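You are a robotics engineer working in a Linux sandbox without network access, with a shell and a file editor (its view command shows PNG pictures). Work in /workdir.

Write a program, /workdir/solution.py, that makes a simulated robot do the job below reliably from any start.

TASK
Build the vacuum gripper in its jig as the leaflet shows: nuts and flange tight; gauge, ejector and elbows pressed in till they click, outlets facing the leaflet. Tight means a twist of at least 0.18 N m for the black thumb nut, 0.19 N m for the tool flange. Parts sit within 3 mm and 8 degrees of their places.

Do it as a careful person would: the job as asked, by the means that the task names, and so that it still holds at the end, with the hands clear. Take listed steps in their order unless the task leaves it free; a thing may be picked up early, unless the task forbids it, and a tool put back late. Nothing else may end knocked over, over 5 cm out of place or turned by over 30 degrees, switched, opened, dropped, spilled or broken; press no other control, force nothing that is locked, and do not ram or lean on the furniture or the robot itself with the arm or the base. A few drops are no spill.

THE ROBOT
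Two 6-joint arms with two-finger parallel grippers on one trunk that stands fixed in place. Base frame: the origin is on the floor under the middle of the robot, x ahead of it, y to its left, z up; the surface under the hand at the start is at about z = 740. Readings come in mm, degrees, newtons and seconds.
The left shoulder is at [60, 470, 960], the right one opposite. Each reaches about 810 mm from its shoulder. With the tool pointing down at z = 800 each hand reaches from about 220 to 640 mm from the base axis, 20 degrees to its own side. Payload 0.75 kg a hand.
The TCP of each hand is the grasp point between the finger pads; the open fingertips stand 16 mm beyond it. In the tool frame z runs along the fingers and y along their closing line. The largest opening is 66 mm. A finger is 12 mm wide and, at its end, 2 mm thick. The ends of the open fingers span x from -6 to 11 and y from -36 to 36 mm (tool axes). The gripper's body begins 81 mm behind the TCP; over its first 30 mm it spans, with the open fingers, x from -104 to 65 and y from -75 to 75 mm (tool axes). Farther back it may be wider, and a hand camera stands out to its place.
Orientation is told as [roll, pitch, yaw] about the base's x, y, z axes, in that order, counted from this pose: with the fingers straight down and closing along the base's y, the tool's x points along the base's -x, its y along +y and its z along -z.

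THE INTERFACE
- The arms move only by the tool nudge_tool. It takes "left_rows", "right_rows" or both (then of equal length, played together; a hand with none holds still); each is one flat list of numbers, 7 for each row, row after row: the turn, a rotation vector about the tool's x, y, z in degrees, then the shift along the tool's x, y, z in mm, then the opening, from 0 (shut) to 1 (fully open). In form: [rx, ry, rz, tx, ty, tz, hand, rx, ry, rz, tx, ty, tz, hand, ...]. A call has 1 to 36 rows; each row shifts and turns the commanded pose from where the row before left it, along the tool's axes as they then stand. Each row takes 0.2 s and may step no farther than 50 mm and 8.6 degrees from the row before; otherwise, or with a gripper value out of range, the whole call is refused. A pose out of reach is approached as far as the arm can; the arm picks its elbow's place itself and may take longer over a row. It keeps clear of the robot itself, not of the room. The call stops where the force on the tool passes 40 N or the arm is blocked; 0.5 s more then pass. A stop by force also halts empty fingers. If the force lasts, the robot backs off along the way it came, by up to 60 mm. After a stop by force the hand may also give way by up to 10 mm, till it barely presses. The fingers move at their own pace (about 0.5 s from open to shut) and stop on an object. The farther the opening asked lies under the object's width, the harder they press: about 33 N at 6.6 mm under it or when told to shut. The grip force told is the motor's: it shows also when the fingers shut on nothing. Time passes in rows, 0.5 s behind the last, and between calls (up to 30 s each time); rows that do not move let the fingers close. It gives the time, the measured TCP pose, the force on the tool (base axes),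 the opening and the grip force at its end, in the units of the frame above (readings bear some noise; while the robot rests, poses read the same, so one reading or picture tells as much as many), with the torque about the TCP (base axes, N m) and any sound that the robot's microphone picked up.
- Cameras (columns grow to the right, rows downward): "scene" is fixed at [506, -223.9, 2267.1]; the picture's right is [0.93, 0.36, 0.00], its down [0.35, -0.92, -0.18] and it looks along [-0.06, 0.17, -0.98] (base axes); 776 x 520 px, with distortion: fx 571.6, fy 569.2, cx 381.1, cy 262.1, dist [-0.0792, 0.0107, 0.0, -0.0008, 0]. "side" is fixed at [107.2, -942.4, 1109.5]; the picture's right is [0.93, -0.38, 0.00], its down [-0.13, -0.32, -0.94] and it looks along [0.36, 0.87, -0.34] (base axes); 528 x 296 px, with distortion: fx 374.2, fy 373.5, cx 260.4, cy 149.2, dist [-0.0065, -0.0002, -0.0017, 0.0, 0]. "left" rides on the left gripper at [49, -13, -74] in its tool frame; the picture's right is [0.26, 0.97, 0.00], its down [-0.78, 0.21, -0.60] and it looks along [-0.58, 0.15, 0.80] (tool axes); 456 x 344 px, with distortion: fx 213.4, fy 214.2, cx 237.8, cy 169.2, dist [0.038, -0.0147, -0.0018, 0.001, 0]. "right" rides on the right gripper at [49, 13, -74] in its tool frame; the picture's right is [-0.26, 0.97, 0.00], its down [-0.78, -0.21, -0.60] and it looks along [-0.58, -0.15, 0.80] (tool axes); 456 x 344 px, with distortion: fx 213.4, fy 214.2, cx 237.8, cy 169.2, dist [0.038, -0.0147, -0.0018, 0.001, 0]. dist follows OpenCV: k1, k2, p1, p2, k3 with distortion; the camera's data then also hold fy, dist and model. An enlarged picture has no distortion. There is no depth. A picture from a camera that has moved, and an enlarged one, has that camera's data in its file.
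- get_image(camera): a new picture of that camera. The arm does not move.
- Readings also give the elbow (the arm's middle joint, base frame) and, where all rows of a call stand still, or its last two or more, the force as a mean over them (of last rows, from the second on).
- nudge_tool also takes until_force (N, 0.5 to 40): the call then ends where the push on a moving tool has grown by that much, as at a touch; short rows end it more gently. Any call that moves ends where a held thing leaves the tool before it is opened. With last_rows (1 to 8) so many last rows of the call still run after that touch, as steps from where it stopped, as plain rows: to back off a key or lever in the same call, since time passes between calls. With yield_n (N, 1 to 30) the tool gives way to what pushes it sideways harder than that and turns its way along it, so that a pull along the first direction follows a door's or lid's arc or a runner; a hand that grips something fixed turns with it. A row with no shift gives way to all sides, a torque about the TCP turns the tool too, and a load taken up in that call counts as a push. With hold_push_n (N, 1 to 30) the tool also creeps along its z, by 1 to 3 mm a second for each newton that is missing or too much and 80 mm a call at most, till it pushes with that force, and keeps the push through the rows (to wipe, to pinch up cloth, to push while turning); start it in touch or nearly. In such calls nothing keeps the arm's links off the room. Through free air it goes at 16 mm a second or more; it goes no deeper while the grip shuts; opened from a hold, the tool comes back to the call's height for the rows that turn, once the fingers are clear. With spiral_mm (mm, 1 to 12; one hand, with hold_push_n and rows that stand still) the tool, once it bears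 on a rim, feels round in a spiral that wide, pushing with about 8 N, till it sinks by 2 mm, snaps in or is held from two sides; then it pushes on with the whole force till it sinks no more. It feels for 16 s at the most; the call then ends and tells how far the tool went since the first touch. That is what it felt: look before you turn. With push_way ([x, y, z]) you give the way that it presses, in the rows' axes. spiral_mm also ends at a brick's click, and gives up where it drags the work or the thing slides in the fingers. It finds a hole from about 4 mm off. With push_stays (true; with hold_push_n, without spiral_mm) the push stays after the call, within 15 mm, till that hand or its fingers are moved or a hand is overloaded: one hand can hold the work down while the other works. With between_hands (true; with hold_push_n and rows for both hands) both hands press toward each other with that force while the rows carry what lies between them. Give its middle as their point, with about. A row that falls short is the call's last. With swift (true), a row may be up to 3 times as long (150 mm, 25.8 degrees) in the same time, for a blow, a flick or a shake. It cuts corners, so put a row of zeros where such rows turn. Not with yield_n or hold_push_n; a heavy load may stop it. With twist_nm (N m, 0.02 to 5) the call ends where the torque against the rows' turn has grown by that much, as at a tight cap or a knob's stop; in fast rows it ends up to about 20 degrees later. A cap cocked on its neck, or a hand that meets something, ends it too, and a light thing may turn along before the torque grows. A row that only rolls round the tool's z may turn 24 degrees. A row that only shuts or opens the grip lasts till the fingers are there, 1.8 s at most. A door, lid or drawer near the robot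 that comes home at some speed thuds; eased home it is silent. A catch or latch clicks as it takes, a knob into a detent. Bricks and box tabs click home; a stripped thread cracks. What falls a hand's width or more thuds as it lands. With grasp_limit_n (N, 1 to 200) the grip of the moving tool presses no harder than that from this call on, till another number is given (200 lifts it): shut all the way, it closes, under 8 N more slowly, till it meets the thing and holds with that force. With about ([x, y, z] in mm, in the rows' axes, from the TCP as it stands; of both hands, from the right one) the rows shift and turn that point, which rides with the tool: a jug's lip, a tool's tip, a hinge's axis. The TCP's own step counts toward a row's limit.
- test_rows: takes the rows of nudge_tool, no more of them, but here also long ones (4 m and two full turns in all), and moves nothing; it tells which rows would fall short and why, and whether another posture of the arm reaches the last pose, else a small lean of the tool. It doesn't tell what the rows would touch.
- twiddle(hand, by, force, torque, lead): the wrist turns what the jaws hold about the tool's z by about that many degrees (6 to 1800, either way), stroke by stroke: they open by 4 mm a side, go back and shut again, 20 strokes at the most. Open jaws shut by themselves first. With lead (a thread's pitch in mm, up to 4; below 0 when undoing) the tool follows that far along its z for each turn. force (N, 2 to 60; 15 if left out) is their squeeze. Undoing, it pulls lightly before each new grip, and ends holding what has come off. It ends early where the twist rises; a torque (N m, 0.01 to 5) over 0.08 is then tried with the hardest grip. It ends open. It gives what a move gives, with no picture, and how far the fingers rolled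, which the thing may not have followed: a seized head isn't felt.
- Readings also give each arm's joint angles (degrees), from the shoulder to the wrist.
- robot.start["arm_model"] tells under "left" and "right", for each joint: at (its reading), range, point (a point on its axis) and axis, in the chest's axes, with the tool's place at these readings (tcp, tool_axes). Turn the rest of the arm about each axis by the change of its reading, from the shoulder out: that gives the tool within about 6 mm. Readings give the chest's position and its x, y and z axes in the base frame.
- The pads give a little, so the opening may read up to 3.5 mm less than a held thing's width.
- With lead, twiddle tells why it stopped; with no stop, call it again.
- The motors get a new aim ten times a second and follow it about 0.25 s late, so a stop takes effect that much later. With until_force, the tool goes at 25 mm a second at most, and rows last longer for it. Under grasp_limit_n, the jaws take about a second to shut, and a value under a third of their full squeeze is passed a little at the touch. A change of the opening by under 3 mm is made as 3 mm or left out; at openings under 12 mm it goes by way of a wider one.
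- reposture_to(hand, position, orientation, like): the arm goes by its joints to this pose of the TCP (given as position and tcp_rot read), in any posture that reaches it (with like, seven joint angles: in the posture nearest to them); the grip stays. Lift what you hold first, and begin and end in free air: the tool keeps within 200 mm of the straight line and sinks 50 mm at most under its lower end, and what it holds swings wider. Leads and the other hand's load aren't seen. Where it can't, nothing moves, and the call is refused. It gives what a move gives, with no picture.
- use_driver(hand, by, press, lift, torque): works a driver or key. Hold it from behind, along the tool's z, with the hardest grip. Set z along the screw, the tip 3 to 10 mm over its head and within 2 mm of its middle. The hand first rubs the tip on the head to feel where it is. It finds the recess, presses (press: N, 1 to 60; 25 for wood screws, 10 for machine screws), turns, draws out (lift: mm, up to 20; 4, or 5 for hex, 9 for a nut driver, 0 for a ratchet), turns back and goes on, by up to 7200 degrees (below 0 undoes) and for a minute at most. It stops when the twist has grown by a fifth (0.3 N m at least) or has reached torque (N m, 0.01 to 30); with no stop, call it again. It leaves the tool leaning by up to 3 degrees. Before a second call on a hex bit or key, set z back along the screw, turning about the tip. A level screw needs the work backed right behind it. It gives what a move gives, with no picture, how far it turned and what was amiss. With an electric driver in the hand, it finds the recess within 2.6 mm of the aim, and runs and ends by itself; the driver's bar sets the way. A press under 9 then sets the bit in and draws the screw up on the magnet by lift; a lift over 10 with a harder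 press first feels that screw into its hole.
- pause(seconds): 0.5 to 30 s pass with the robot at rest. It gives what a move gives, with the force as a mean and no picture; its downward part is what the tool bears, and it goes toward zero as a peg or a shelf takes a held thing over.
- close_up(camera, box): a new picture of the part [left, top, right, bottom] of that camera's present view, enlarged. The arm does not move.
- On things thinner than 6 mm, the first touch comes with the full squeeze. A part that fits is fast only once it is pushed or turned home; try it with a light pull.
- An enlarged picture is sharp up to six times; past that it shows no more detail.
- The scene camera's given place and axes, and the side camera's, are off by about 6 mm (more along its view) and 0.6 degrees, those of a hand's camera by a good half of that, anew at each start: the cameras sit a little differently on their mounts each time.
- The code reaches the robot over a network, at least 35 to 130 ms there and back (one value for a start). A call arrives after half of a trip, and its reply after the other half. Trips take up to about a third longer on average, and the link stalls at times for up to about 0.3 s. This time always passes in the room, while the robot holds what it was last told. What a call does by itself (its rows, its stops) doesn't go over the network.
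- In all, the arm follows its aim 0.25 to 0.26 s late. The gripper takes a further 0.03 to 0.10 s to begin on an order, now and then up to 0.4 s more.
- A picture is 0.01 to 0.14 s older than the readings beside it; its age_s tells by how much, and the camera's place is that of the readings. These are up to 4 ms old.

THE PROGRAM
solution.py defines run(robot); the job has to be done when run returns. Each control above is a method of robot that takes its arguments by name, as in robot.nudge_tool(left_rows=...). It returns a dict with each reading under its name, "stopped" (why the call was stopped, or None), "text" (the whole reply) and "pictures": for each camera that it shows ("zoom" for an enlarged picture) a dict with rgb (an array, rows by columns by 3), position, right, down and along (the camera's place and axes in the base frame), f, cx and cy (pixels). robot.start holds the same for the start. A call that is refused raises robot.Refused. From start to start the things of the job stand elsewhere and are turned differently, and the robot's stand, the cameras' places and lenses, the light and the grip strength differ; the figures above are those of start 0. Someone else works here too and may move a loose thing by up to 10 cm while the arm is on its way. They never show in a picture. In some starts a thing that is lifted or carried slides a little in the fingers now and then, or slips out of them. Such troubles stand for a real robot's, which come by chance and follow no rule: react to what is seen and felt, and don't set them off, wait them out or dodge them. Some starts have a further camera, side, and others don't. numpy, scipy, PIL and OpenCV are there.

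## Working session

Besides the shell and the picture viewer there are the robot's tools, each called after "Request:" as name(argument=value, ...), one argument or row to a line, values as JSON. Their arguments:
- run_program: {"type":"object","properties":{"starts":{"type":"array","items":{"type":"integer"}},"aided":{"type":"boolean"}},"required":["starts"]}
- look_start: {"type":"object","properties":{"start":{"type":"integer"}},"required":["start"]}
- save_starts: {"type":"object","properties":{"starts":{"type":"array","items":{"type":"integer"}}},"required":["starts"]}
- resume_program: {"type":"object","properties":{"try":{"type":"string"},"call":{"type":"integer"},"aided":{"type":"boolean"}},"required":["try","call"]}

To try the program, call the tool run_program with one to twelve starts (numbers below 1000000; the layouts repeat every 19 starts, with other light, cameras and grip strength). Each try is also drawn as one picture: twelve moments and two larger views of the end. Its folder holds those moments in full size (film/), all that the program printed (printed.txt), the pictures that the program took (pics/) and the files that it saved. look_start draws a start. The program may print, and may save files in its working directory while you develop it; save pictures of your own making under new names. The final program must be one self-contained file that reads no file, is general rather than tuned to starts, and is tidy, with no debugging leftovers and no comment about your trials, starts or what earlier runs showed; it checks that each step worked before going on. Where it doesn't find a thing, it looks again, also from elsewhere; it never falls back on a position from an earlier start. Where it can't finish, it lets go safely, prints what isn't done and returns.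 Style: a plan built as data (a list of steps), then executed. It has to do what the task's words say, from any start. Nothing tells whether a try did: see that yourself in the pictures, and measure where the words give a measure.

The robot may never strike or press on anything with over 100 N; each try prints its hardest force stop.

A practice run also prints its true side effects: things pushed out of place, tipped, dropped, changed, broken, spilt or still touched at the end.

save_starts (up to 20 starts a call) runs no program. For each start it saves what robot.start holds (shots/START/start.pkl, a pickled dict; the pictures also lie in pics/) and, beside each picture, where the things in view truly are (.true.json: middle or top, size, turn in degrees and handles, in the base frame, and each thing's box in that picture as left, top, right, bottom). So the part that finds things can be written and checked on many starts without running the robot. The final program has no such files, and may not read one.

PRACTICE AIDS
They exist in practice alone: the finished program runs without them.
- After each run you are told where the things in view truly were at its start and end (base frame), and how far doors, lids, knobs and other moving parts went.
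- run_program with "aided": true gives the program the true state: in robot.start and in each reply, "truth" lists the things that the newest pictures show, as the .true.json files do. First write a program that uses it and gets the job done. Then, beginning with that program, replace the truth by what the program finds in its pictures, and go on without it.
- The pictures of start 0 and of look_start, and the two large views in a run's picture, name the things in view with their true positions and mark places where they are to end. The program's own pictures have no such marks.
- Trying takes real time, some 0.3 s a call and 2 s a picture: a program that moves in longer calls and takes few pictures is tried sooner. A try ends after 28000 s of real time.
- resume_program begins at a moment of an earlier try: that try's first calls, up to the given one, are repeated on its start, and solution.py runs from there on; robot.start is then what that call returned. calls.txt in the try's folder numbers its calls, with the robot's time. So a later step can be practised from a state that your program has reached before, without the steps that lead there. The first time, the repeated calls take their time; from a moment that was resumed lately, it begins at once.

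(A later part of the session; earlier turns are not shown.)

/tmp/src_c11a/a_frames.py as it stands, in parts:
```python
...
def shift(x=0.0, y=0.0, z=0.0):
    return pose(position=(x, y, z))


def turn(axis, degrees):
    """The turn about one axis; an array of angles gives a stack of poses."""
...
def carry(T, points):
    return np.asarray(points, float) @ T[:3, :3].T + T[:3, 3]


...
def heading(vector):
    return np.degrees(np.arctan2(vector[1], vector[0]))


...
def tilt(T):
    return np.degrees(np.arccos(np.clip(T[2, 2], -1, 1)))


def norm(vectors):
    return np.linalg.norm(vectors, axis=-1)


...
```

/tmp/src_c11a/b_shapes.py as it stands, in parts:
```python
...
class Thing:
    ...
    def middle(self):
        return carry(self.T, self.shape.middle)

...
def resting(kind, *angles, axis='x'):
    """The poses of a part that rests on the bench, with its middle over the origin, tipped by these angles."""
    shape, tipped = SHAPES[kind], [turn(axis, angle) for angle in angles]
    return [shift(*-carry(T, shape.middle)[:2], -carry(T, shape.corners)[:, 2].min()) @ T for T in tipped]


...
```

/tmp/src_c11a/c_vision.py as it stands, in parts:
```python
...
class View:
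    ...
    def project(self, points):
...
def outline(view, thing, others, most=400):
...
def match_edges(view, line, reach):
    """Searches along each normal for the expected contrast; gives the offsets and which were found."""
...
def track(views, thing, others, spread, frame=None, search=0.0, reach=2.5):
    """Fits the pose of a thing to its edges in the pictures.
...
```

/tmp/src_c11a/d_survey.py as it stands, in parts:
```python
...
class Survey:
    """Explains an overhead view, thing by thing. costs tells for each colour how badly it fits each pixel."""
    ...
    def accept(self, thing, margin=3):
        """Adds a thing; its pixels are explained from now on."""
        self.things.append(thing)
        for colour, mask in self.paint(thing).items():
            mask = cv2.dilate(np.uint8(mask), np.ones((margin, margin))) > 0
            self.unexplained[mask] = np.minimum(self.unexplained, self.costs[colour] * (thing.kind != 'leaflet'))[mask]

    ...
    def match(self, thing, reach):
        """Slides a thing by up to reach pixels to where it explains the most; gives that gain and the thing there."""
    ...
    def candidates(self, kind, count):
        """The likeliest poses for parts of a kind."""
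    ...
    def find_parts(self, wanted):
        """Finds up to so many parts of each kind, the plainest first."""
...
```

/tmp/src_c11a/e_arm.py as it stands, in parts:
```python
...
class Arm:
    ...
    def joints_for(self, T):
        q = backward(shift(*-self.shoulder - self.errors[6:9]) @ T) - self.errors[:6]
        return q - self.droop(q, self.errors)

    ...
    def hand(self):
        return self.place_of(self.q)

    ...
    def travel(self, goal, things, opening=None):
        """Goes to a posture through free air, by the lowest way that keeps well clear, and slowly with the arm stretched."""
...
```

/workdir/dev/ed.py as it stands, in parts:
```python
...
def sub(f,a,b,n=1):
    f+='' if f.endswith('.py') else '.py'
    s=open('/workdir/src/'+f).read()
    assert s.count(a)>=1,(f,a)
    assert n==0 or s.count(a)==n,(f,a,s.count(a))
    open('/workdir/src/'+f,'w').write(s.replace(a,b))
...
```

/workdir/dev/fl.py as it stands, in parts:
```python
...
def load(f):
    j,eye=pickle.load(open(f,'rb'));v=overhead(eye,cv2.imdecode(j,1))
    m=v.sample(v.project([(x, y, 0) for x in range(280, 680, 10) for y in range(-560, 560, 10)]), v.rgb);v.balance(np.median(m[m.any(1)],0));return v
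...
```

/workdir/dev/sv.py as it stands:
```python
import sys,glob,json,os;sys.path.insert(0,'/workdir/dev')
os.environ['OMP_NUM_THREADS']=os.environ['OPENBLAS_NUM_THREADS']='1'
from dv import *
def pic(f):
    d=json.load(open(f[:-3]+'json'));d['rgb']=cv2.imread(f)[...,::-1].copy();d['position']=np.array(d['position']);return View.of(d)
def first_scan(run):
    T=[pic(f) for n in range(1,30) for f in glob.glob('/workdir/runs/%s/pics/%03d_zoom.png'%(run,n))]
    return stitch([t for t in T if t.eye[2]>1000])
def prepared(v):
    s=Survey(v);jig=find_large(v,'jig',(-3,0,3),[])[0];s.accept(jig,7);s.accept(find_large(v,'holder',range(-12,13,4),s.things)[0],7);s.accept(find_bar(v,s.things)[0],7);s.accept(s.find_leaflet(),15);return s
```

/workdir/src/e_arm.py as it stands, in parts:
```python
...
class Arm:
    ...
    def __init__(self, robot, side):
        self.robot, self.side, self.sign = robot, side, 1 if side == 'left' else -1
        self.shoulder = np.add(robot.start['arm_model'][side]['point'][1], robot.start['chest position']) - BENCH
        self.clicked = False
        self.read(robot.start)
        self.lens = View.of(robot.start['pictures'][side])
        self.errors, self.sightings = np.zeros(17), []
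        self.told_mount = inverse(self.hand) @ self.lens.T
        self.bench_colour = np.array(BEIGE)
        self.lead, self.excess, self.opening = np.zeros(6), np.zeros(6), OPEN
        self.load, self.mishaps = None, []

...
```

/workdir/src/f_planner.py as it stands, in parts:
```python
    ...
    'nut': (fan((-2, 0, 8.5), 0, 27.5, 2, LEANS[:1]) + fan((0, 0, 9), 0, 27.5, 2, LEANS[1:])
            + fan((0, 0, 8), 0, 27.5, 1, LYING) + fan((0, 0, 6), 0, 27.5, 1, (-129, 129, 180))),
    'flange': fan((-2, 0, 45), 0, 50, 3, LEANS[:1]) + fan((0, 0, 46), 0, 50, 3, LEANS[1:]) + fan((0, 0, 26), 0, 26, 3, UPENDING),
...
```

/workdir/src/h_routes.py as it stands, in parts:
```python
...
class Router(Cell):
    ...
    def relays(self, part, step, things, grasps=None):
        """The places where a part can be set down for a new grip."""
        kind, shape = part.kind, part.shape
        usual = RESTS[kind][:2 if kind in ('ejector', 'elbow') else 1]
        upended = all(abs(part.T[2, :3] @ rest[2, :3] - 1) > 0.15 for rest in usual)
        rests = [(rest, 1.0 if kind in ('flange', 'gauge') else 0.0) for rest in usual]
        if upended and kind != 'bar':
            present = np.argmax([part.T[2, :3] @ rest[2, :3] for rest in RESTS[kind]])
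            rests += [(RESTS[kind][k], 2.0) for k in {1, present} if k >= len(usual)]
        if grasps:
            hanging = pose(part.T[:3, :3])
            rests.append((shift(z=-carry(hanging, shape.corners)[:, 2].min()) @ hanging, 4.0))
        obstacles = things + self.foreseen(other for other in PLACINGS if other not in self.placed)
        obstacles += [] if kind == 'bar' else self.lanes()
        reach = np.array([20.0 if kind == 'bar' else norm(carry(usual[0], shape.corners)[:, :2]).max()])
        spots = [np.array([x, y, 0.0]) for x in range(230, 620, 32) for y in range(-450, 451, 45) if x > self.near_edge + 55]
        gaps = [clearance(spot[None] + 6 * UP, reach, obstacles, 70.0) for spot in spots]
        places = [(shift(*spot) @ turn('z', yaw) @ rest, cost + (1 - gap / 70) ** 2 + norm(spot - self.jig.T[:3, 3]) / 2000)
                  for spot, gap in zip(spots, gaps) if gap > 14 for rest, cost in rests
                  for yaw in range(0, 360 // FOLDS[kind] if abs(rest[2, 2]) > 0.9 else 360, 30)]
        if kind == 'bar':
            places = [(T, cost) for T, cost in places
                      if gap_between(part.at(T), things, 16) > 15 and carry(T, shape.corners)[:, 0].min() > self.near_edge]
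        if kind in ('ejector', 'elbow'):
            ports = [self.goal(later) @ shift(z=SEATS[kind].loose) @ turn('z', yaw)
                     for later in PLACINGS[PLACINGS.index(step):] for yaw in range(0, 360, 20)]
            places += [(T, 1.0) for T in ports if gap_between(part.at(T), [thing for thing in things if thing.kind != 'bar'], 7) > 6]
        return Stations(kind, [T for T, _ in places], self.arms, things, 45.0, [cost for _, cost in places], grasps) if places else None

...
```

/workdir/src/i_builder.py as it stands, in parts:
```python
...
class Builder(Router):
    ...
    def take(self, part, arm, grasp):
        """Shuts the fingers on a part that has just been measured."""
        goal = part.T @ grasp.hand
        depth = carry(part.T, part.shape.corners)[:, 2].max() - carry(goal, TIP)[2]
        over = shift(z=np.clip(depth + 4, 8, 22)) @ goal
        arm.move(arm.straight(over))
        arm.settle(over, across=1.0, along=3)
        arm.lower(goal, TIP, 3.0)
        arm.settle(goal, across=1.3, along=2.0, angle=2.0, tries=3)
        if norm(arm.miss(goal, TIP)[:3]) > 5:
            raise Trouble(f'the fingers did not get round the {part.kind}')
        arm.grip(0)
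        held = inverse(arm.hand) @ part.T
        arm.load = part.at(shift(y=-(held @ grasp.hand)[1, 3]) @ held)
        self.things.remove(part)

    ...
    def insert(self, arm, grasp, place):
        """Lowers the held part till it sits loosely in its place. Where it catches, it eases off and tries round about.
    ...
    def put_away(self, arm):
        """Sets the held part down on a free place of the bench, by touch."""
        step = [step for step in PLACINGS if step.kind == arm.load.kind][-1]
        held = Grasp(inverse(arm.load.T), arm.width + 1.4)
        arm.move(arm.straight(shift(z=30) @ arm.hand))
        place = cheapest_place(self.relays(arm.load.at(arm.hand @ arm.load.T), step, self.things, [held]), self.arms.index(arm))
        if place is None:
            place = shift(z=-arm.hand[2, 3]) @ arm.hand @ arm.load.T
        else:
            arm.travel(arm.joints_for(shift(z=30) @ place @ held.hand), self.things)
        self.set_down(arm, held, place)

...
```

```bash
cd /workdir; cat dev/rig2.py; cat dev/ed.py; cat dev/stub.sh; cat dev/fl.py; cat dev/rests.py; ls runs | tail -30
```

```text
import os
os.environ['OMP_NUM_THREADS']=os.environ['OPENBLAS_NUM_THREADS']='1'
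"""dev harness: logs, overlays, checkpoints."""
import dv, traceback, os, functools
from dv import *
LOG=open('out.txt','w');SHEET=[];RB=[None];VERB=set()
def log(*a): print(*a,file=LOG,flush=True)
class Proxy:
    def __init__(s,robot): s._r=robot;s.start=robot.start;s.Refused=robot.Refused;s.calls=0;s.t=0;s.tr=[];RB[0]=s
    def __getattr__(s,n):
        f=getattr(s._r,n)
        def g(**k):
            r=f(**k);s.calls+=1;s.t=r.get('t',s.t);s.last=r
            extra=[l for l in r['text'].splitlines() if not l.startswith(('t:','left_','right_','chest','left joints','right joints','stops so far'))] if n not in('get_image','close_up') else []
            if extra: log('    [%d %s]'%(s.calls,n),' | '.join(extra)[:200])
            return r
        return g
def pic(im,txt):
    os.makedirs('ov',exist_ok=True);cv2.imwrite('ov/%d.jpg'%len(SHEET),label(im,'%d %s'%(len(SHEET),txt))[...,::-1]);SHEET.append(0)
_track=dv.track;REC=[True];LAST=[]
def rtrack(views,thing,others,*a,**k):
    f=_track(views,thing,others,*a,**k)
    if REC[0]:
        t=thing.at(f.T);c=a[1][:3,3] if thing.kind=='work' else thing.middle;d=to_twist(shift(*-c)@f.T@inverse(thing.T)@shift(*c))
        log('    #%d %s %s %.2f n%d'%(len(SHEET),sys._getframe(1).f_code.co_name,thing.kind,f.share,f.count),d.round(1))
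        pic(show(views[0],[t],others),'%s %.2f'%(thing.kind,f.share))
        if 'views' in VERB or f.share<.55: pickle.dump((views[0].rgb,{k:v for k,v in views[0].__dict__.items() if k not in('rgb','tones')},(thing.kind,thing.T),[(o.kind,o.T) for o in others],a,k),open('ov/%d.pkl'%(len(SHEET)-1),'wb'))
    return f
dv.track=rtrack
def wrap_(cls,name,before=None,after=None,quiet=False):
    f=getattr(cls,name)
    @functools.wraps(f)
    def g(s,*a,**k):
        if before: before(s,*a,**k)
        old=REC[0];REC[0]=old and not quiet
        try: r=f(s,*a,**k)
        finally: REC[0]=old
        if after: after(s,r,*a,**k)
        return r
    setattr(cls,name,g)
wrap_(Cell,'search',after=lambda s,r,k:log('  search',k,r[0].middle,tilt(r[0].T)),quiet=True)
_st=dv.stitch
def rst(tiles):
    v=_st(tiles)
    if len(tiles)==1: pickle.dump((cv2.imencode('.jpg',v.rgb,[1,97])[1],v.eye),open('hscan%d.pkl'%RB[0].calls,'wb'))
    return v
dv.stitch=rst
def lean(h): return round(180-tilt(h))
def fm(a): return 'F%s M%s w%.1f'%(np.array(a.force),np.array(a.moment),a.width)
def surveyed(s,r): log('  survey c%d'%RB[0].calls,' '.join('%s(%d,%d%s)'%(t.kind[:3],*t.middle[:2],'/%d'%tilt(t.T) if tilt(t.T)>3 else '') for t in s.besides(*s.placed.values())))
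wrap_(Cell,'survey',after=surveyed,quiet=True)
_scan=dv.scan
def rscan(robot):
    v=_scan(robot);pickle.dump((cv2.imencode('.jpg',v.rgb,[1,97])[1],v.eye),open('scan%d.pkl'%RB[0].calls,'wb'));return v
dv.scan=rscan
wrap_(Cell,'calibrate',after=lambda s,r,a:log('  cal',a.side,len(a.sightings),a.errors.round(1)),quiet=True)
wrap_(Builder,'transfer',before=lambda s,p,h:log('  hop c%d %s %s g%d lean %d/%d from %s to %s yaw %d'%(RB[0].calls,p.kind,h.arm.side,GRASPS[p.kind].index(h.grasp),lean(h.start@h.grasp.hand),lean(h.end@h.grasp.hand),h.start[:3,3].round(),h.end[:3,3].round(),heading(h.end[:,0]))))
wrap_(Builder,'pull',before=lambda s,p,h:log('  pull',h.arm.side,lean(h.start@h.grasp.hand),h.start[:3,3].round(),h.end[:3,3].round()))
wrap_(Cell,'inspect',after=lambda s,r,a,g:log('    held',to_twist(g.hand@a.load.T).round(1),'w%.1f'%a.width))
def lowered(a,r,goal,pt,*x):
    if sys._getframe(2).f_code.co_name!='take_hold' or 'screw' in VERB: log('    lower c%d n%d %s left %.1f'%(RB[0].calls,RB[0].calls-a.c0,sys._getframe(2).f_code.co_name,r),a.miss(goal,pt).round(1),fm(a))
wrap_(Arm,'lower',before=lambda a,*x:setattr(a,'c0',RB[0].calls),after=lowered)
def sent(a,r,cmds,**k):
    RB[0].tr.append((RB[0].calls,a.side,sys._getframe(2).f_code.co_name,sys._getframe(3).f_code.co_name,np.array(cmds[-1])-cmds[0],a.q,a.hand,a.hand@a.load.T if a.load else None,np.r_[a.force,a.moment],a.width))
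wrap_(Arm,'send',after=sent)
wrap_(Arm,'press',before=lambda a,*x:setattr(a,'c0',RB[0].calls),after=lambda a,r,*x:log('    press c%d n%d'%(RB[0].calls,RB[0].calls-a.c0),a.clicked,'Fz',[round(t[8][2]) for t in RB[0].tr if t[0]>a.c0]))
def preswing(s,*a,**k): s.y0=s.yaw
def swung(s,r,end,*a,**k):
    if k: s.__dict__.setdefault("lg",[]).append("%d%s:%.2f"%(s.y0-s.yaw,"s" if r else "",s.arm.moment[2]))
    elif s.arm.opening==0: s.__dict__.setdefault('lg',[]).append("%.2f"%s.arm.moment[2])
wrap_(Screwing,'swing',before=preswing,after=swung)
_srun=Screwing.run
def srun(s,first,last):
    try: return _srun(s,first,last)
    finally: log('    screw',s.arm.side,lean(s.grasp.hand),first-last,'togo %d free %.2f'%(s.to_go,np.median(s.free_twists)),' '.join(s.__dict__.get('lg',[])[-14:]))
Screwing.run=srun
def save(b,name):
    rb=b.robot;b.robot=None
    for a in b.arms: a.robot=None
    pickle.dump((b,rb.calls),open(name+'.pkl','wb'));b.robot=rb
    for a in b.arms: a.robot=rb
PRE={};_perform=dv.perform;STOP=[None];T0=time.time()
class Halt(Exception): pass
def rperform(b,step):
    i=PLAN.index(step);pickle.dump(RB[0].tr,open('trace.pkl','wb'));save(b,'ck%d'%i)
    if i==STOP[0]: raise Halt
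    if i in PRE: PRE[i](b)
    log('STEP %d %s  call %d t %.0f real %.0f cpu %.0f'%(i,step,RB[0].calls,RB[0].t,time.time()-T0,time.process_time()));return _perform(b,step)
dv.perform=rperform
def rprint(*a):
    e=sys.exc_info()[2];where=[f.name for f in traceback.extract_tb(e) if 'src' in f.filename][-3:] if e else ''
    print(*a);log('!!!',*a,where,'call',RB[0].calls)
dv.print=rprint
def main(robot,resume=None,stop=None,fix=None):
    robot=Proxy(robot);STOP[0]=stop
    try:
        if resume:
            b,robot.calls=pickle.load(open('/workdir/runs/%s/ck%d.pkl'%resume,'rb'));b.robot=robot
            for a in b.arms: a.robot=robot
            robot.start=pickle.load(open('/workdir/runs/%s/start.pkl'%resume[0],'rb'))
        else: b=Builder(robot)
        pickle.dump(robot.start,open('start.pkl','wb'))
        if fix: fix(b)
        work(b,PLAN[resume[1] if resume else 0:])
    except Halt: pass
    except Exception: log(traceback.format_exc());print('EXC')
    pickle.dump(robot.tr,open('trace.pkl','wb'));log('END call %d t %.0f real %.0f'%(robot.calls,robot.t,time.time()-T0))
DROPS={};CUR=[None];DONE=set()
def which(robot):
    import glob
    for f in glob.glob('/workdir/shots/*/start.pkl'):
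        n=int(f.split('/')[-2])
        if n in DROPS and np.allclose(pickle.load(open(f,'rb'))['pictures']['scene']['position'],robot.start['pictures']['scene']['position']): return n
_bring=Builder.bring
def dbring(s,arm,grasp,goal,height):
    if 'n' not in DROPS: DROPS['n']=which(RB[0])
    i=CUR[0]
    if i in DROPS.get(DROPS['n'],()) and i not in DONE:
        DONE.add(i);rows=np.random.default_rng(i+DROPS['n']).integers(1,7)
        def mv(path,opening=None):
            del arm.move;arm.follow(path[:rows]);log('  DROP',arm.load.kind,'from',(arm.hand@arm.load.T)[:3,3].round(),'call',RB[0].calls)
            arm.grip(min(arm.width+20,OPEN));arm.grip(0);raise Trouble('dropped')
        arm.move=mv
    return _bring(s,arm,grasp,goal,height)
Builder.bring=dbring
_rp=dv.perform
def dperform(b,step): CUR[0]=PLAN.index(step);return _rp(b,step)
dv.perform=dperform
import re
def sub(f,a,b,n=1):
    f+='' if f.endswith('.py') else '.py'
    s=open('/workdir/src/'+f).read()
    assert s.count(a)>=1,(f,a)
    assert n==0 or s.count(a)==n,(f,a,s.count(a))
    open('/workdir/src/'+f,'w').write(s.replace(a,b))
def between_(f,a,b,new):
    f+='' if f.endswith('.py') else '.py'
    s=open('/workdir/src/'+f).read();i=s.index(a);j=s.index(b,i) if b else len(s)
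    open('/workdir/src/'+f,'w').write(s[:i]+new+s[j:])
#!/bin/bash
# usage: stub.sh 'args of main'
cat > /workdir/solution.py <<F
import sys; sys.path.insert(0,'/workdir/dev')
from rig2 import *
$2
def run(robot): main(robot$1)
F
import sys;sys.path.insert(0,'/workdir/dev')
from sv import *
def load(f):
    j,eye=pickle.load(open(f,'rb'));v=overhead(eye,cv2.imdecode(j,1))
    m=v.sample(v.project([(x, y, 0) for x in range(280, 680, 10) for y in range(-560, 560, 10)]), v.rgb);v.balance(np.median(m[m.any(1)],0));return v
def crop(v,p,r=70,z=3):
    c=v.project(np.array(p,float)).astype(int).ravel();im=cv2.getRectSubPix(v.rgb,(2*r,2*r),(float(c[0]),float(c[1])));return cv2.resize(im,None,fx=z,fy=z,interpolation=cv2.INTER_CUBIC)
if __name__=='__main__':
    R='/workdir/runs/044_start136/'
    ims=[crop(load(R+f),(262,-177,15)) for f in ('scan3600.pkl','scan3876.pkl','hscan3879.pkl','hscan3881.pkl','hscan3889.pkl','hscan3891.pkl')]
    ims+=[crop(load('/workdir/runs/044_start218/scan1420.pkl'),(650,-85,30)),crop(load('/workdir/runs/044_start218/scan15.pkl'),(701,-141,30))]
    cv2.imwrite('/tmp/a.png',np.vstack([np.hstack(ims[:4]),np.hstack(ims[4:])])[...,::-1])
import sys,os;sys.path.insert(0,'/workdir/dev')
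os.environ['OMP_NUM_THREADS']=os.environ['OPENBLAS_NUM_THREADS']='1'
import dv
from dv import *
run=sys.argv[1]
for kind,idx in (('nut',17),('flange',19),('gauge',21),('ejector',23),('spring',9),('plunger',5)):
    b,_=pickle.load(open('/workdir/runs/%s/ck%d.pkl'%(run,idx),'rb'));step=PLAN[idx]
    p=b.loose(kind)[0];p.shape=SHAPES[kind];xy=p.middle[:2].copy()
    for k,rest in enumerate(RESTS[kind]):
        if k==0 or (kind=='ejector' and k==1): continue
        out=[]
        for yaw in (0,70,160,250):
            p.T=shift(*xy)@turn('z',yaw)@rest;cost,_,hops=b.route([p],step)
            out.append('%.1f/%d'%(cost,len(hops)))
        print(run,kind,round(tilt(rest)),xy.round(),out,flush=True)
038_start204
038_start207
038_start208
040_start133
040_start136
040_start138
040_start140
040_start191
040_start196
040_start201
040_start203
040_start208
040_start218
040_start220
040_start224
041_start140
042_start140
043_start140
044_start133
044_start136
044_start138
044_start140
044_start191
044_start196
044_start201
044_start203
044_start208
044_start218
044_start220
044_start224
```

```bash
cd /workdir; cp -r src /tmp/src_c12a; python3 - <<'E'
import sys;sys.path.insert(0,'dev')
from ed import *
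sub('f_planner',"fan((0, 0, 6), 0, 27.5, 1, (-129, 129, 180))","fan((0, 0, 4.5), 0, 27.5, 3.5, (-129, 129, 180))")
sub('h_routes',"""            rests.append((shift(z=-carry(hanging, shape.corners)[:, 2].min()) @ hanging, 4.0))
""","""            rests += [(shift(z=over - carry(hanging, shape.corners)[:, 2].min()) @ hanging, 4.0 + over) for over in (0, 7)]
""")
sub('i_builder',"""        arm.load = part.at(shift(y=-(held @ grasp.hand)[1, 3]) @ held)
""","""        arm.load, arm.loaded_at = part.at(shift(y=-(held @ grasp.hand)[1, 3]) @ held), arm.hand
""")
sub('i_builder',"""        if place is None:
            place = shift(z=-arm.hand[2, 3]) @ arm.hand @ arm.load.T
        else:
            arm.travel(arm.joints_for(shift(z=30) @ place @ held.hand), self.things)
""","""        place = arm.loaded_at @ arm.load.T if place is None else place
        arm.travel(arm.joints_for(shift(z=30) @ place @ held.hand), self.things)
""")
sub('i_builder','"""Sets the held part down on a free place of the bench, by touch."""','"""Sets the held part down by touch, on a free place of the bench or else where it was taken."""')
sub('e_arm',"self.load, self.mishaps = None, []","self.load, self.loaded_at, self.mishaps = None, None, []")
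E
grep -n "STEP 1[1-9]\|STEP 2[01]\|screw" runs/044_start196/out.txt | cut -c1-170;  grep -n "STEP 1[1-9]\|STEP 2[01]\|screw" runs/044_start201/out.txt | cut -c1-170; python3 -c "
import sys;sys.path.insert(0,'dev')
from dv import *
print([round(180-tilt(g.hand)) for g in GRASPS['nut']],[round(180-tilt(g.hand)) for g in GRASPS['flange']])"
```

```text
138:STEP 11 place the nut at -45 mm  call 656 t 878 real 861 cpu 84
150:STEP 12 tighten the nut at -45 mm  call 692 t 930 real 911 cpu 85
163:    screw right 12 150.0 togo -43 free 0.10 0.06 0.07 0.11 0.07 77:0.10 2s:-0.28 0.32 0.32 0.36 0.30 0.34 0.39 0.39 0.49
167:STEP 13 place the nut at +45 mm  call 951 t 1425 real 1547 cpu 89
179:STEP 14 tighten the nut at +45 mm  call 989 t 1466 real 1588 cpu 90
184:    screw left 12 155.0 togo 1697 free 0.13 0.07 0.12 0.06 133:0.13 2s:-0.07 0.11 0.07 0.08 0.02 0.06 0.05 0.08 0.12 132:0.13
196:    screw left 12 155.0 togo -76 free 0.12 66:0.20 93:0.07 60:0.14 15s:-0.10 0.08 0.07 0.04 0.08 0.04 0.10 0.07 0.09 41s:-0.19 0.53
200:STEP 15 place the nut at -135 mm  call 1267 t 2022 real 2232 cpu 109
214:STEP 16 tighten the nut at -135 mm  call 1301 t 2066 real 2271 cpu 110
217:    screw right 0 305.0 togo -34 free 0.12 237:0.09 67:0.08 238:0.11 66:0.15 239:0.07 30:0.12 35:0.11 42s:-0.27 0.35 0.34 0.25 0.33 0.41 0.48
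221:STEP 17 place the nut at +135 mm  call 1382 t 2295 real 2556 cpu 112
233:STEP 18 tighten the nut at +135 mm  call 1429 t 2350 real 2611 cpu 113
236:    screw left 0 305.0 togo -28 free 0.12 238:0.11 66:0.14 237:0.09 66:0.12 233:0.17 37:0.18 33:0.17 38s:-0.25 0.26 0.27 0.28 0.40 0.39 0.48
240:STEP 19 place the flange at +0 mm  call 1516 t 2588 real 2899 cpu 115
253:STEP 20 tighten the flange at +0 mm  call 1564 t 2650 real 2957 cpu 116
271:    screw left 22 110.0 togo -18 free 0.12 0.30 0.23 23:0.35 0s:0.06 0.30 0.37 0.37 0.30 0.26 0.26 0.26 0.34 19s:-0.23 0.67
275:STEP 21 place the gauge at +90 mm  call 1845 t 3122 real 3656 cpu 119
151:STEP 11 place the nut at -45 mm  call 645 t 874 real 889 cpu 104
167:STEP 12 tighten the nut at -45 mm  call 678 t 909 real 926 cpu 105
180:    screw right 12 140.0 togo -37 free 0.07 0.07 0.06 0.03 117:0.05 127:0.05 12:0.11 70:0.06 22s:-0.20 0.32 0.40 0.33 0.37 0.37 0.42
184:STEP 13 place the nut at +45 mm  call 938 t 1406 real 1546 cpu 109
196:STEP 14 tighten the nut at +45 mm  call 973 t 1455 real 1587 cpu 110
214:    screw left 22 150.0 togo -19 free 0.12 0.08 0.10 0.05 0.06 0.10 0.04 0.07 78:0.00 2s:-0.07 0.31 0.34 0.33 0.39 0.44
218:STEP 15 place the nut at -135 mm  call 1273 t 1984 real 2211 cpu 114
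232:STEP 16 tighten the nut at -135 mm  call 1309 t 2025 real 2250 cpu 115
234:    screw right 0 310.0 togo -20 free 0.11 235:0.09 74:0.07 236:0.12 73:0.14 235:0.09 74:0.13 235:0.13 74:0.06 232:0.07 77:0.24 0.27 0.29 0.33 0.43
238:STEP 17 place the nut at +135 mm  call 1373 t 2222 real 2489 cpu 116
253:STEP 18 tighten the nut at +135 mm  call 1414 t 2268 real 2536 cpu 117
256:    screw left 0 305.0 togo -20 free 0.15 68:0.10 237:0.15 67:0.16 237:0.17 67:0.08 237:0.15 67:0.09 239:0.12 30:0.15 36:0.18 37s:-0.13 0.34 0.43 0.48
260:STEP 19 place the flange at +0 mm  call 1497 t 2490 real 2793 cpu 119
275:STEP 20 tighten the flange at +0 mm  call 1538 t 2545 real 2837 cpu 120
291:    screw right 33 120.0 togo -19 free -0.17 -0.11 31:-0.39 55:-0.10 0s:-0.02 0.03 0.16 0.22 0.28 0.31 0.27 0.26 0.17 10s:-0.17 0.99
295:STEP 21 place the gauge at +90 mm  call 1795 t 2955 real 3430 cpu 123
[0, 12, 12, 22, 22, 33, 33, 45, 45, 56, 56, 90, 70, 70, 90, 129, 129, 180] [0, 12, 12, 22, 22, 33, 33, 45, 45, 56, 56, 90, 90, 135, 124, 124, 135, 160, 160, 180]
```

```bash
cd /workdir; grep -n "STEP 19" -A22 runs/044_start136/out.txt | cut -c1-220; grep -n "STEP 19" -A14 runs/044_start218/out.txt | cut -c1-220; grep -n "flange" runs/040_start208/out.txt | head -20| cut -c1-200; ls runs/040_start208/*scan* runs/044_start136/*scan*|tr '\n' ' '; cat dev/sv.py dev/reg.py dev/regc.py
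```

```text
807:STEP 19 place the flange at +0 mm  call 3843 t 4520 real 6389 cpu 225
808-  hop c3843 flange left g6 lean 33/33 from [ 271. -182.   -0.] to [411.  82.  81.] yaw -134
809-    #364 measure flange 1.00 n135 [ 0.2  2.6 -3.1  0.2 -0.1 -0. ]
810-    lower c3851 n4 take left -2.3 [ 1.4 -1.9  2.3 -0.7 -0.   0.1] F[-6.3 14.   1.4] M[-0.06 -0.08  0.01] w64.1
811-    [3854 nudge_tool] stopped in row 4 (left hand): the held thing left the tool; the commanded pose is now the measured one
812-!!! place the flange at +0 mm: the hand met something ['place', 'transfer', 'move'] call 3854
813-  survey c3876 jig(411,82) hol(433,-268) lea(769,29) gau(280,-255) eje(272,-56/90) elb(597,-198/89) elb(503,-401/90)
814-!!! place the flange at +0 mm: no flange was found ['perform', 'place', 'search'] call 3895
815-  survey c3914 jig(411,82) hol(433,-268) lea(769,29) gau(280,-255) eje(272,-56/90) elb(597,-198/89) elb(503,-401/90)
816-!!! place the flange at +0 mm: no flange was found ['perform', 'place', 'search'] call 3933
817-  survey c3952 jig(411,82) hol(433,-268) lea(769,29) gau(280,-255) eje(272,-56/90) elb(597,-198/89) elb(503,-401/90)
818-!!! place the flange at +0 mm: no flange was found ['perform', 'place', 'search'] call 3971
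819-  survey c3990 jig(411,82) hol(433,-268) lea(774,29) gau(280,-255) eje(272,-56/90) elb(597,-198/89) elb(503,-401/90)
820-!!! place the flange at +0 mm: no flange was found ['perform', 'place', 'search'] call 4009
821-  survey c4028 jig(411,82) hol(433,-268) lea(769,29) gau(280,-255) eje(272,-56/90) elb(597,-198/89) elb(503,-401/90)
822-!!! place the flange at +0 mm: no flange was found ['perform', 'place', 'search'] call 4047
823-  survey c4066 jig(411,82) hol(433,-268) lea(769,29) gau(280,-255) eje(272,-56/90) elb(597,-198/89) elb(503,-401/90)
824-!!! place the flange at +0 mm: no flange was found ['perform', 'place', 'search'] call 4085
825-  survey c4104 jig(411,82) hol(433,-268) lea(769,29) gau(280,-255) eje(272,-56/90) elb(597,-198/89) elb(503,-401/90)
826-!!! place the flange at +0 mm: no flange was found ['perform', 'place', 'search'] call 4123
827-!!! Not done: place the flange at +0 mm; tighten the flange at +0 mm; place the gauge at +90 mm; press the gauge at +90 mm; place the ejector at -90 mm; press the ejector at -90 mm; place the elbow at +177 mm; press 
828-STEP 29 stand back  call 4123 t 4900 real 6756 cpu 335
829-END call 4124 t 4905 real 6757
240:STEP 19 place the flange at +0 mm  call 1403 t 2171 real 2452 cpu 78
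241-  hop c1403 flange right g8 lean 45/45 from [ 701. -141.    0.] to [496.  24.  81.] yaw -148
242-    #112 measure flange 0.00 n0 [ 0.  0.  0.  0.  0. -0.]
243-    #113 measure flange 0.00 n0 [ 0.  0.  0.  0.  0. -0.]
244-!!! place the flange at +0 mm: the flange is not where it was ['transfer', 'reach_for', 'measure'] call 1407
245-  survey c1420 jig(496,24) hol(526,-330) lea(843,149) gau(405,-98) eje(336,-450/89) fla(650,-85/179) elb(633,-457/89) elb(340,-356/90)
246-!!! place the flange at +0 mm: no hand can take the flange to its place ['perform', 'place'] call 1420
247-  survey c1431 jig(496,24) hol(526,-330) lea(843,149) gau(405,-98) eje(336,-450/89) fla(650,-85/179) elb(633,-457/89) elb(340,-356/90)
248-!!! place the flange at +0 mm: no hand can take the flange to its place ['perform', 'place'] call 1431
249-  survey c1442 jig(496,24) hol(526,-330) lea(843,149) gau(405,-98) eje(336,-450/89) fla(650,-85/179) elb(633,-457/89) elb(340,-356/90)
250-!!! place the flange at +0 mm: no hand can take the flange to its place ['perform', 'place'] call 1442
251-  survey c1453 jig(496,24) hol(526,-330) lea(843,149) gau(405,-98) eje(336,-450/89) fla(650,-85/179) elb(633,-457/90) elb(340,-356/90)
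252-!!! place the flange at +0 mm: no hand can take the flange to its place ['perform', 'place'] call 1453
253-  survey c1464 jig(496,24) hol(526,-330) lea(843,149) gau(405,-98) eje(336,-450/89) fla(650,-85/179) elb(633,-457/89) elb(340,-356/90)
254-!!! place the flange at +0 mm: no hand can take the flange to its place ['perform', 'place'] call 1464
243:STEP 19 place the flange at +0 mm  call 1266 t 2234 real 2695 cpu 101
244:  hop c1266 flange right g1 lean 12/12 from [298. -40.  -0.] to [425. -47.  81.] yaw 14
245:    #116 measure flange 0.68 n187 [ 1.2 -0.9 -1.7  0.4  0.2 -0. ]
246:    #117 measure flange 0.66 n187 [-0.   0.1 -0.   0.2  0.1 -0. ]
248:    #118 inspect flange 0.85 n179 [ 0.   0.7  1.1 -0.3 -0.2  0.1]
250:  DROP flange from [302. -38. 128.] call 1284
252:!!! place the flange at +0 mm: dropped ['transfer', 'bring', 'travel'] call 1286
254:  hop c1302 flange right g2 lean 12/12 from [301. -37.  -0.] to [425. -47.  81.] yaw 179
255:    #119 measure flange 1.00 n139 [ 0.7  0.8 -2.  -0.   0.2  0. ]
257:    #120 inspect flange 1.00 n141 [ 0.1  0.6  0.3  0.5 -0.9 -0.1]
259:    #121 inspect flange 0.94 n125 [ 0.7  0.1  0.3  0.2 -1.4 -0. ]
264:    #124 examine flange 0.99 n99 [-0.1  0.2 -1.9  0.5 -0.7  0. ]
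265:STEP 20 tighten the flange at +0 mm  call 1342 t 2335 real 2798 cpu 111
270:    #127 examine flange 0.95 n128 [-0.3  0.1 -1.3 -1.2  2.5 -0. ]
runs/040_start208/scan1302.pkl runs/040_start208/scan1419.pkl runs/040_start208/scan1536.pkl runs/040_start208/scan16.pkl runs/040_start208/scan1869.pkl runs/040_start208/scan199.pkl runs/040_start208/scan617.pkl runs/044_start136/hscan3879.pkl runs/044_start136/hscan3881.pkl runs/044_start136/hscan3883.pkl runs/044_start136/hscan3885.pkl runs/044_start136/hscan3889.pkl runs/044_start136/hscan3891.pkl runs/044_start136/hscan3893.pkl runs/044_start136/hscan3895.pkl runs/044_start136/hscan3917.pkl runs/044_start136/hscan3919.pkl runs/044_start136/hscan3921.pkl runs/044_start136/hscan3923.pkl runs/044_start136/hscan3927.pkl runs/044_start136/hscan3929.pkl runs/044_start136/hscan3931.pkl runs/044_start136/hscan3933.pkl runs/044_start136/hscan3955.pkl runs/044_start136/hscan3957.pkl runs/044_start136/hscan3959.pkl runs/044_start136/hscan3961.pkl runs/044_start136/hscan3965.pkl runs/044_start136/hscan3967.pkl runs/044_start136/hscan3969.pkl runs/044_start136/hscan3971.pkl runs/044_start136/hscan3993.pkl runs/044_start136/hscan3995.pkl runs/044_start136/hscan3997.pkl runs/044_start136/hscan3999.pkl runs/044_start136/hscan4003.pkl runs/044_start136/hscan4005.pkl runs/044_start136/hscan4007.pkl runs/044_start136/hscan4009.pkl runs/044_start136/hscan4031.pkl runs/044_start136/hscan4033.pkl runs/044_start136/hscan4035.pkl runs/044_start136/hscan4037.pkl runs/044_start136/hscan4041.pkl runs/044_start136/hscan4043.pkl runs/044_start136/hscan4045.pkl runs/044_start136/hscan4047.pkl runs/044_start136/hscan4069.pkl runs/044_start136/hscan4071.pkl runs/044_start136/hscan4073.pkl runs/044_start136/hscan4075.pkl runs/044_start136/hscan4079.pkl runs/044_start136/hscan4081.pkl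 runs/044_start136/hscan4083.pkl runs/044_start136/hscan4085.pkl runs/044_start136/hscan4107.pkl runs/044_start136/hscan4109.pkl runs/044_start136/hscan4111.pkl runs/044_start136/hscan4113.pkl runs/044_start136/hscan4117.pkl runs/044_start136/hscan4119.pkl runs/044_start136/hscan4121.pkl runs/044_start136/hscan4123.pkl runs/044_start136/scan1054.pkl runs/044_start136/scan1559.pkl runs/044_start136/scan1996.pkl runs/044_start136/scan21.pkl runs/044_start136/scan2427.pkl runs/044_start136/scan2885.pkl runs/044_start136/scan3352.pkl runs/044_start136/scan3558.pkl runs/044_start136/scan3600.pkl runs/044_start136/scan3876.pkl runs/044_start136/scan3914.pkl runs/044_start136/scan3952.pkl runs/044_start136/scan3990.pkl runs/044_start136/scan4028.pkl runs/044_start136/scan4066.pkl runs/044_start136/scan4104.pkl runs/044_start136/scan579.pkl runs/044_start136/scan827.pkl import sys,glob,json,os;sys.path.insert(0,'/workdir/dev')
os.environ['OMP_NUM_THREADS']=os.environ['OPENBLAS_NUM_THREADS']='1'
from dv import *
def pic(f):
    d=json.load(open(f[:-3]+'json'));d['rgb']=cv2.imread(f)[...,::-1].copy();d['position']=np.array(d['position']);return View.of(d)
def first_scan(run):
    T=[pic(f) for n in range(1,30) for f in glob.glob('/workdir/runs/%s/pics/%03d_zoom.png'%(run,n))]
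    return stitch([t for t in T if t.eye[2]>1000])
def prepared(v):
    s=Survey(v);jig=find_large(v,'jig',(-3,0,3),[])[0];s.accept(jig,7);s.accept(find_large(v,'holder',range(-12,13,4),s.things)[0],7);s.accept(find_bar(v,s.things)[0],7);s.accept(s.find_leaflet(),15);return s
import sys;sys.path.insert(0,'/workdir/dev')
from sv import *
import dv
# usage: reg.py tag part(0/1)
runs=sorted(os.path.basename(r) for r in glob.glob('/workdir/runs/03[678]_start*')+glob.glob('/workdir/runs/04*_start*') if glob.glob(r+'/pics/010_zoom.png'))
out={}
for run in runs[int(sys.argv[2])::2]:
    f='/tmp/reg/%s.pkl'%run
    if not os.path.exists(f):
        v=first_scan(run);s=prepared(v);os.makedirs('/tmp/reg',exist_ok=True);pickle.dump((v,[(t.kind,t.T) for t in s.things]),open(f,'wb'))
    v,known=pickle.load(open(f,'rb'));s=Survey(v)
    for k,T in known: s.accept(Thing(k,SHAPES[k],T),15 if k=='leaflet' else 7)
    w=dict(COUNTS);w.pop('bar');u=s.unexplained.copy();P=s.find_parts(w);s.unexplained=u
    out[run]=[(p.kind,p.T,track([v],p,[o for o in s.things if o is not p],(1,1,.01,.01,.01,2)).share,s.match(p,0)[0]/sum(m.sum() for m in s.paint(p).values())) for p in P]
pickle.dump(out,open('/tmp/reg/out_%s_%s.pkl'%tuple(sys.argv[1:3]),'wb'))
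import sys;sys.path.insert(0,'/workdir/dev')
from sv import *
L=lambda tag:{k:v for i in(0,1) for k,v in pickle.load(open('/tmp/reg/out_%s_%d.pkl'%(tag,i),'rb')).items()}
A,B=L(sys.argv[1]),L(sys.argv[2])
for tag,R in zip(sys.argv[1:],(A,B)):
    print(tag,len(R),'missing',{k:17-len(v) for k,v in R.items() if len(v)!=17})
    for kind in COUNTS:
        x=np.array([p[2:] for v in R.values() for p in v if p[0]==kind])
        if len(x): print('  %-8s share'%kind,np.percentile(x[:,0],[0,5,50]).round(2),'gain/px',np.percentile(x[:,1],[0,5,50]).round(1))
for run in A:
    for k,T,sh,g in B[run]:
        if not any(k==a[0] and norm(a[1][:3,3]-T[:3,3])<2.5 and a[1][:3,2]@T[:3,2]>.98 for a in A[run]): print('differs',run,k,T[:3,3].round(),round(tilt(T)),'%.2f'%sh,[(a[1][:3,3].round(),round(a[2],2)) for a in A[run] if a[0]==k and norm(a[1][:3,3]-T[:3,3])<70])
```

View /tmp/a.png

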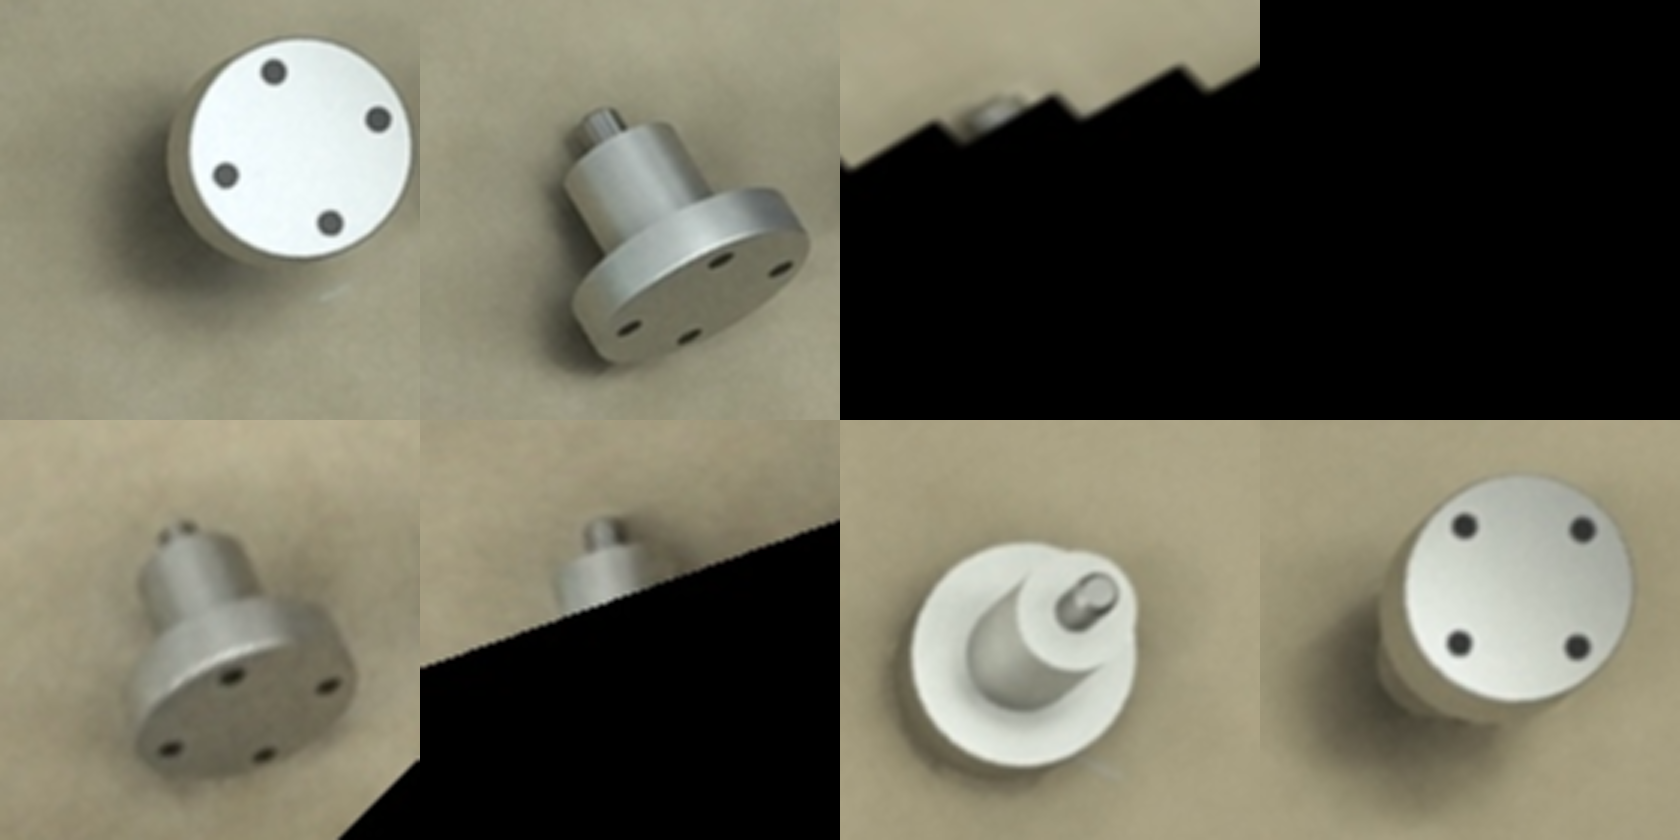

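```bash
cd /workdir; grep -H "left the tool" runs/03[1-7]_*/out.txt runs/04[04]_*/out.txt | cut -c1-110; grep -l "left the tool" runs/038*/calls.txt runs/038*/printed.txt; cat runs/038*/printed.txt | sort | uniq -c | sort -rn | head -20
cat > dev/fl2.py <<'E'
import sys;sys.path.insert(0,'/workdir/dev')
from fl import *
import dv
def prep(run,ck,scan):
    b,_=pickle.load(open('/workdir/runs/%s/ck%d.pkl'%(run,ck),'rb'));v=load('/workdir/runs/%s/%s.pkl'%(run,scan));s=Survey(v)
    for t in [b.jig,*b.placed.values()]+[t for t in b.things if t.kind in('holder','leaflet')]: s.accept(t,15 if t.kind=='leaflet' else 7)
    return b,v,s
if __name__=='__main__':
    b,v,s=prep('044_start136',19,'scan3876')
    print([(p.kind,p.middle.round()) for p in s.find_parts({'gauge':1,'ejector':1,'elbow':2})])
    for t in s.candidates('flange',1):
        f=track([v], t, s.things, (2, 2, 0.01, 0.01, 0.01, 6), search=5, reach=3)
        if norm(t.middle[:2]-(262,-177))<50 or f.share>.35: print(t.middle.round(),round(tilt(t.T)),round(heading(t.T[:,2])),'%.2f n%d gain %.0f'%(f.share,f.count,s.match(t.at(f.T),1)[0]))
    c=(v.project(np.array([262,-177,15.]))/2).astype(int);cr=lambda a:cv2.resize(np.uint8(np.clip(a[c[1]-40:c[1]+40,c[0]-40:c[0]+40]*8,0,255)),None,fx=4,fy=4,interpolation=0)
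    cv2.imwrite('/tmp/a.png',np.hstack([cr(s.unexplained),cr(s.costs[METAL]),cr(s.costs[GREY]),cr(s.costs[BLACK])]))
E
python3 dev/fl2.py
```

```text
runs/031_start97/out.txt:    [879 nudge_tool] stopped in row 16 (left hand): the held thing left the tool; the
runs/031_start97/out.txt:    [1277 nudge_tool] stopped in row 5 (right hand): the held thing left the tool; th
runs/036_start117/out.txt:    [590 nudge_tool] stopped in row 13 (left hand): the held thing left the tool; th
runs/037_start148/out.txt:    [521 nudge_tool] stopped in row 1 (left hand): the held thing left the tool; the
runs/044_start136/out.txt:    [3854 nudge_tool] stopped in row 4 (left hand): the held thing left the tool; th
runs/044_start140/out.txt:    [882 nudge_tool] stopped in row 24 (left hand): the held thing left the tool; th
runs/044_start191/out.txt:    [1377 nudge_tool] stopped in row 8 (left hand): the held thing left the tool; th
runs/044_start220/out.txt:    [1252 nudge_tool] stopped in row 7 (left hand): the held thing left the tool; th
     10 The vacuum gripper is built.
      8 press the ejector at -90 mm: the ejector did not click
      5 tighten the flange at +0 mm: the fingers do not hold what they are to turn
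      3 tighten the flange at +0 mm: the work does not stand in the jig
      1 tighten the nut at +45 mm: the fingers do not hold what they are to turn
      1 place the spring at -45 mm: the spring is not where it was
      1 place the spring at -135 mm: the hand met something
      1 place the spring at +135 mm: the spring is not held as planned
      1 place the nut at -45 mm: the nut is not where it was
      1 place the nut at -45 mm: the nut is not held as planned
      1 place the ejector at -90 mm: the ejector is not held as planned
      1 Not done: tighten the flange at +0 mm; place the gauge at +90 mm; press the gauge at +90 mm; place the ejector at -90 mm; press the ejector at -90 mm; place the elbow at +177 mm; press the elbow at +177 mm; place the elbow at -177 mm; press the elbow at -177 mm
      1 Not done: press the ejector at -90 mm; place the elbow at +177 mm; press the elbow at +177 mm; place the elbow at -177 mm; press the elbow at -177 mm
[('gauge', array([ 281., -256.,   23.])), ('ejector', array([272., -57.,  10.])), ('elbow', array([ 598., -199.,    9.])), ('elbow', array([ 503., -401.,    9.]))]
[ 251. -174.   18.] 62 -30 0.38 n153 gain 1944
[ 254. -172.   18.] 62 -45 0.28 n135 gain 815
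[ 251. -173.   18.] 62 -30 0.39 n153 gain 1938
[ 253. -172.   18.] 62 -45 0.27 n135 gain 1017
[ 251. -173.   18.] 62 -30 0.39 n153 gain 1942
[ 249. -176.   18.] 62 -15 0.22 n183 gain 1287
```

View /tmp/a.png

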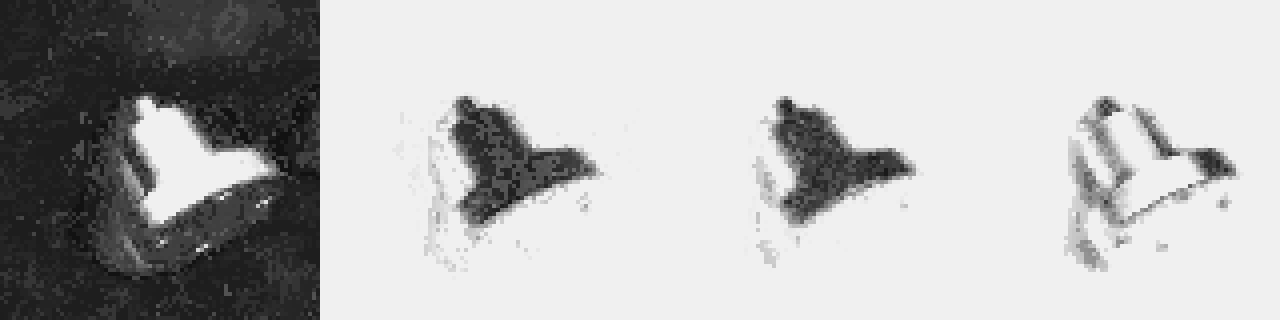

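```bash
cd /workdir; ls runs/044_start136 | grep -v "^ck\|scan" ; cat > dev/fl3.py <<'E'
import sys;sys.path.insert(0,'/workdir/dev')
from fl2 import *
b,v,s=prep('044_start136',19,'scan3876')
ims=[]
for vv in (v,load('/workdir/runs/044_start136/hscan3889.pkl')):
  for ang in (62,67):
    best=None
    for dy in (-3,0,3):
      for yaw in range(50,75,4):
        t=Thing('flange',SHAPES['flange'],shift(252,-174+dy)@turn('z',yaw)@resting('flange',ang)[0])
        f=track([vv],t,[],(2,2,.01,.01,.01,6),search=8,reach=3)
        if best is None or f.share>best.share: best=f
    t=t.at(best.T);print(ang,t.middle.round(1),heading(t.T[:,2]),best.share,best.count)
    c=vv.project(t.middle).astype(int);im=cv2.resize(cv2.getRectSubPix(vv.rgb,(121,121),(float(c[0]),float(c[1]))),None,fx=4,fy=4,interpolation=cv2.INTER_CUBIC)
    l=outline(vv,t,[]);o,fo=match_edges(vv,l,2.0)
    for p,k in zip(l.pixels,fo): cv2.circle(im,tuple(np.int32((p-c+60.5)*4)),1,(0,255,0) if k else (255,0,0),-1)
    ims.append(im)
cv2.imwrite('/tmp/a.png',np.hstack(ims)[...,::-1])
E
python3 dev/fl3.py
```

```text
calls.txt
film
film.png
out.txt
ov
pics
printed.txt
solution.py
start.pkl
trace.pkl
62 [ 250.4 -172.8   18.1] -26.823761979614726 0.44285714285714284 140
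67 [ 249.5 -173.3   17.5] -33.33562711292215 0.427536231884058 138
62 [ 254.3 -177.9   18.1] -39.59452570217038 0.5370370370370371 108
67 [ 252.5 -177.5   17.5] -40.128595601749524 0.4158415841584158 101
```

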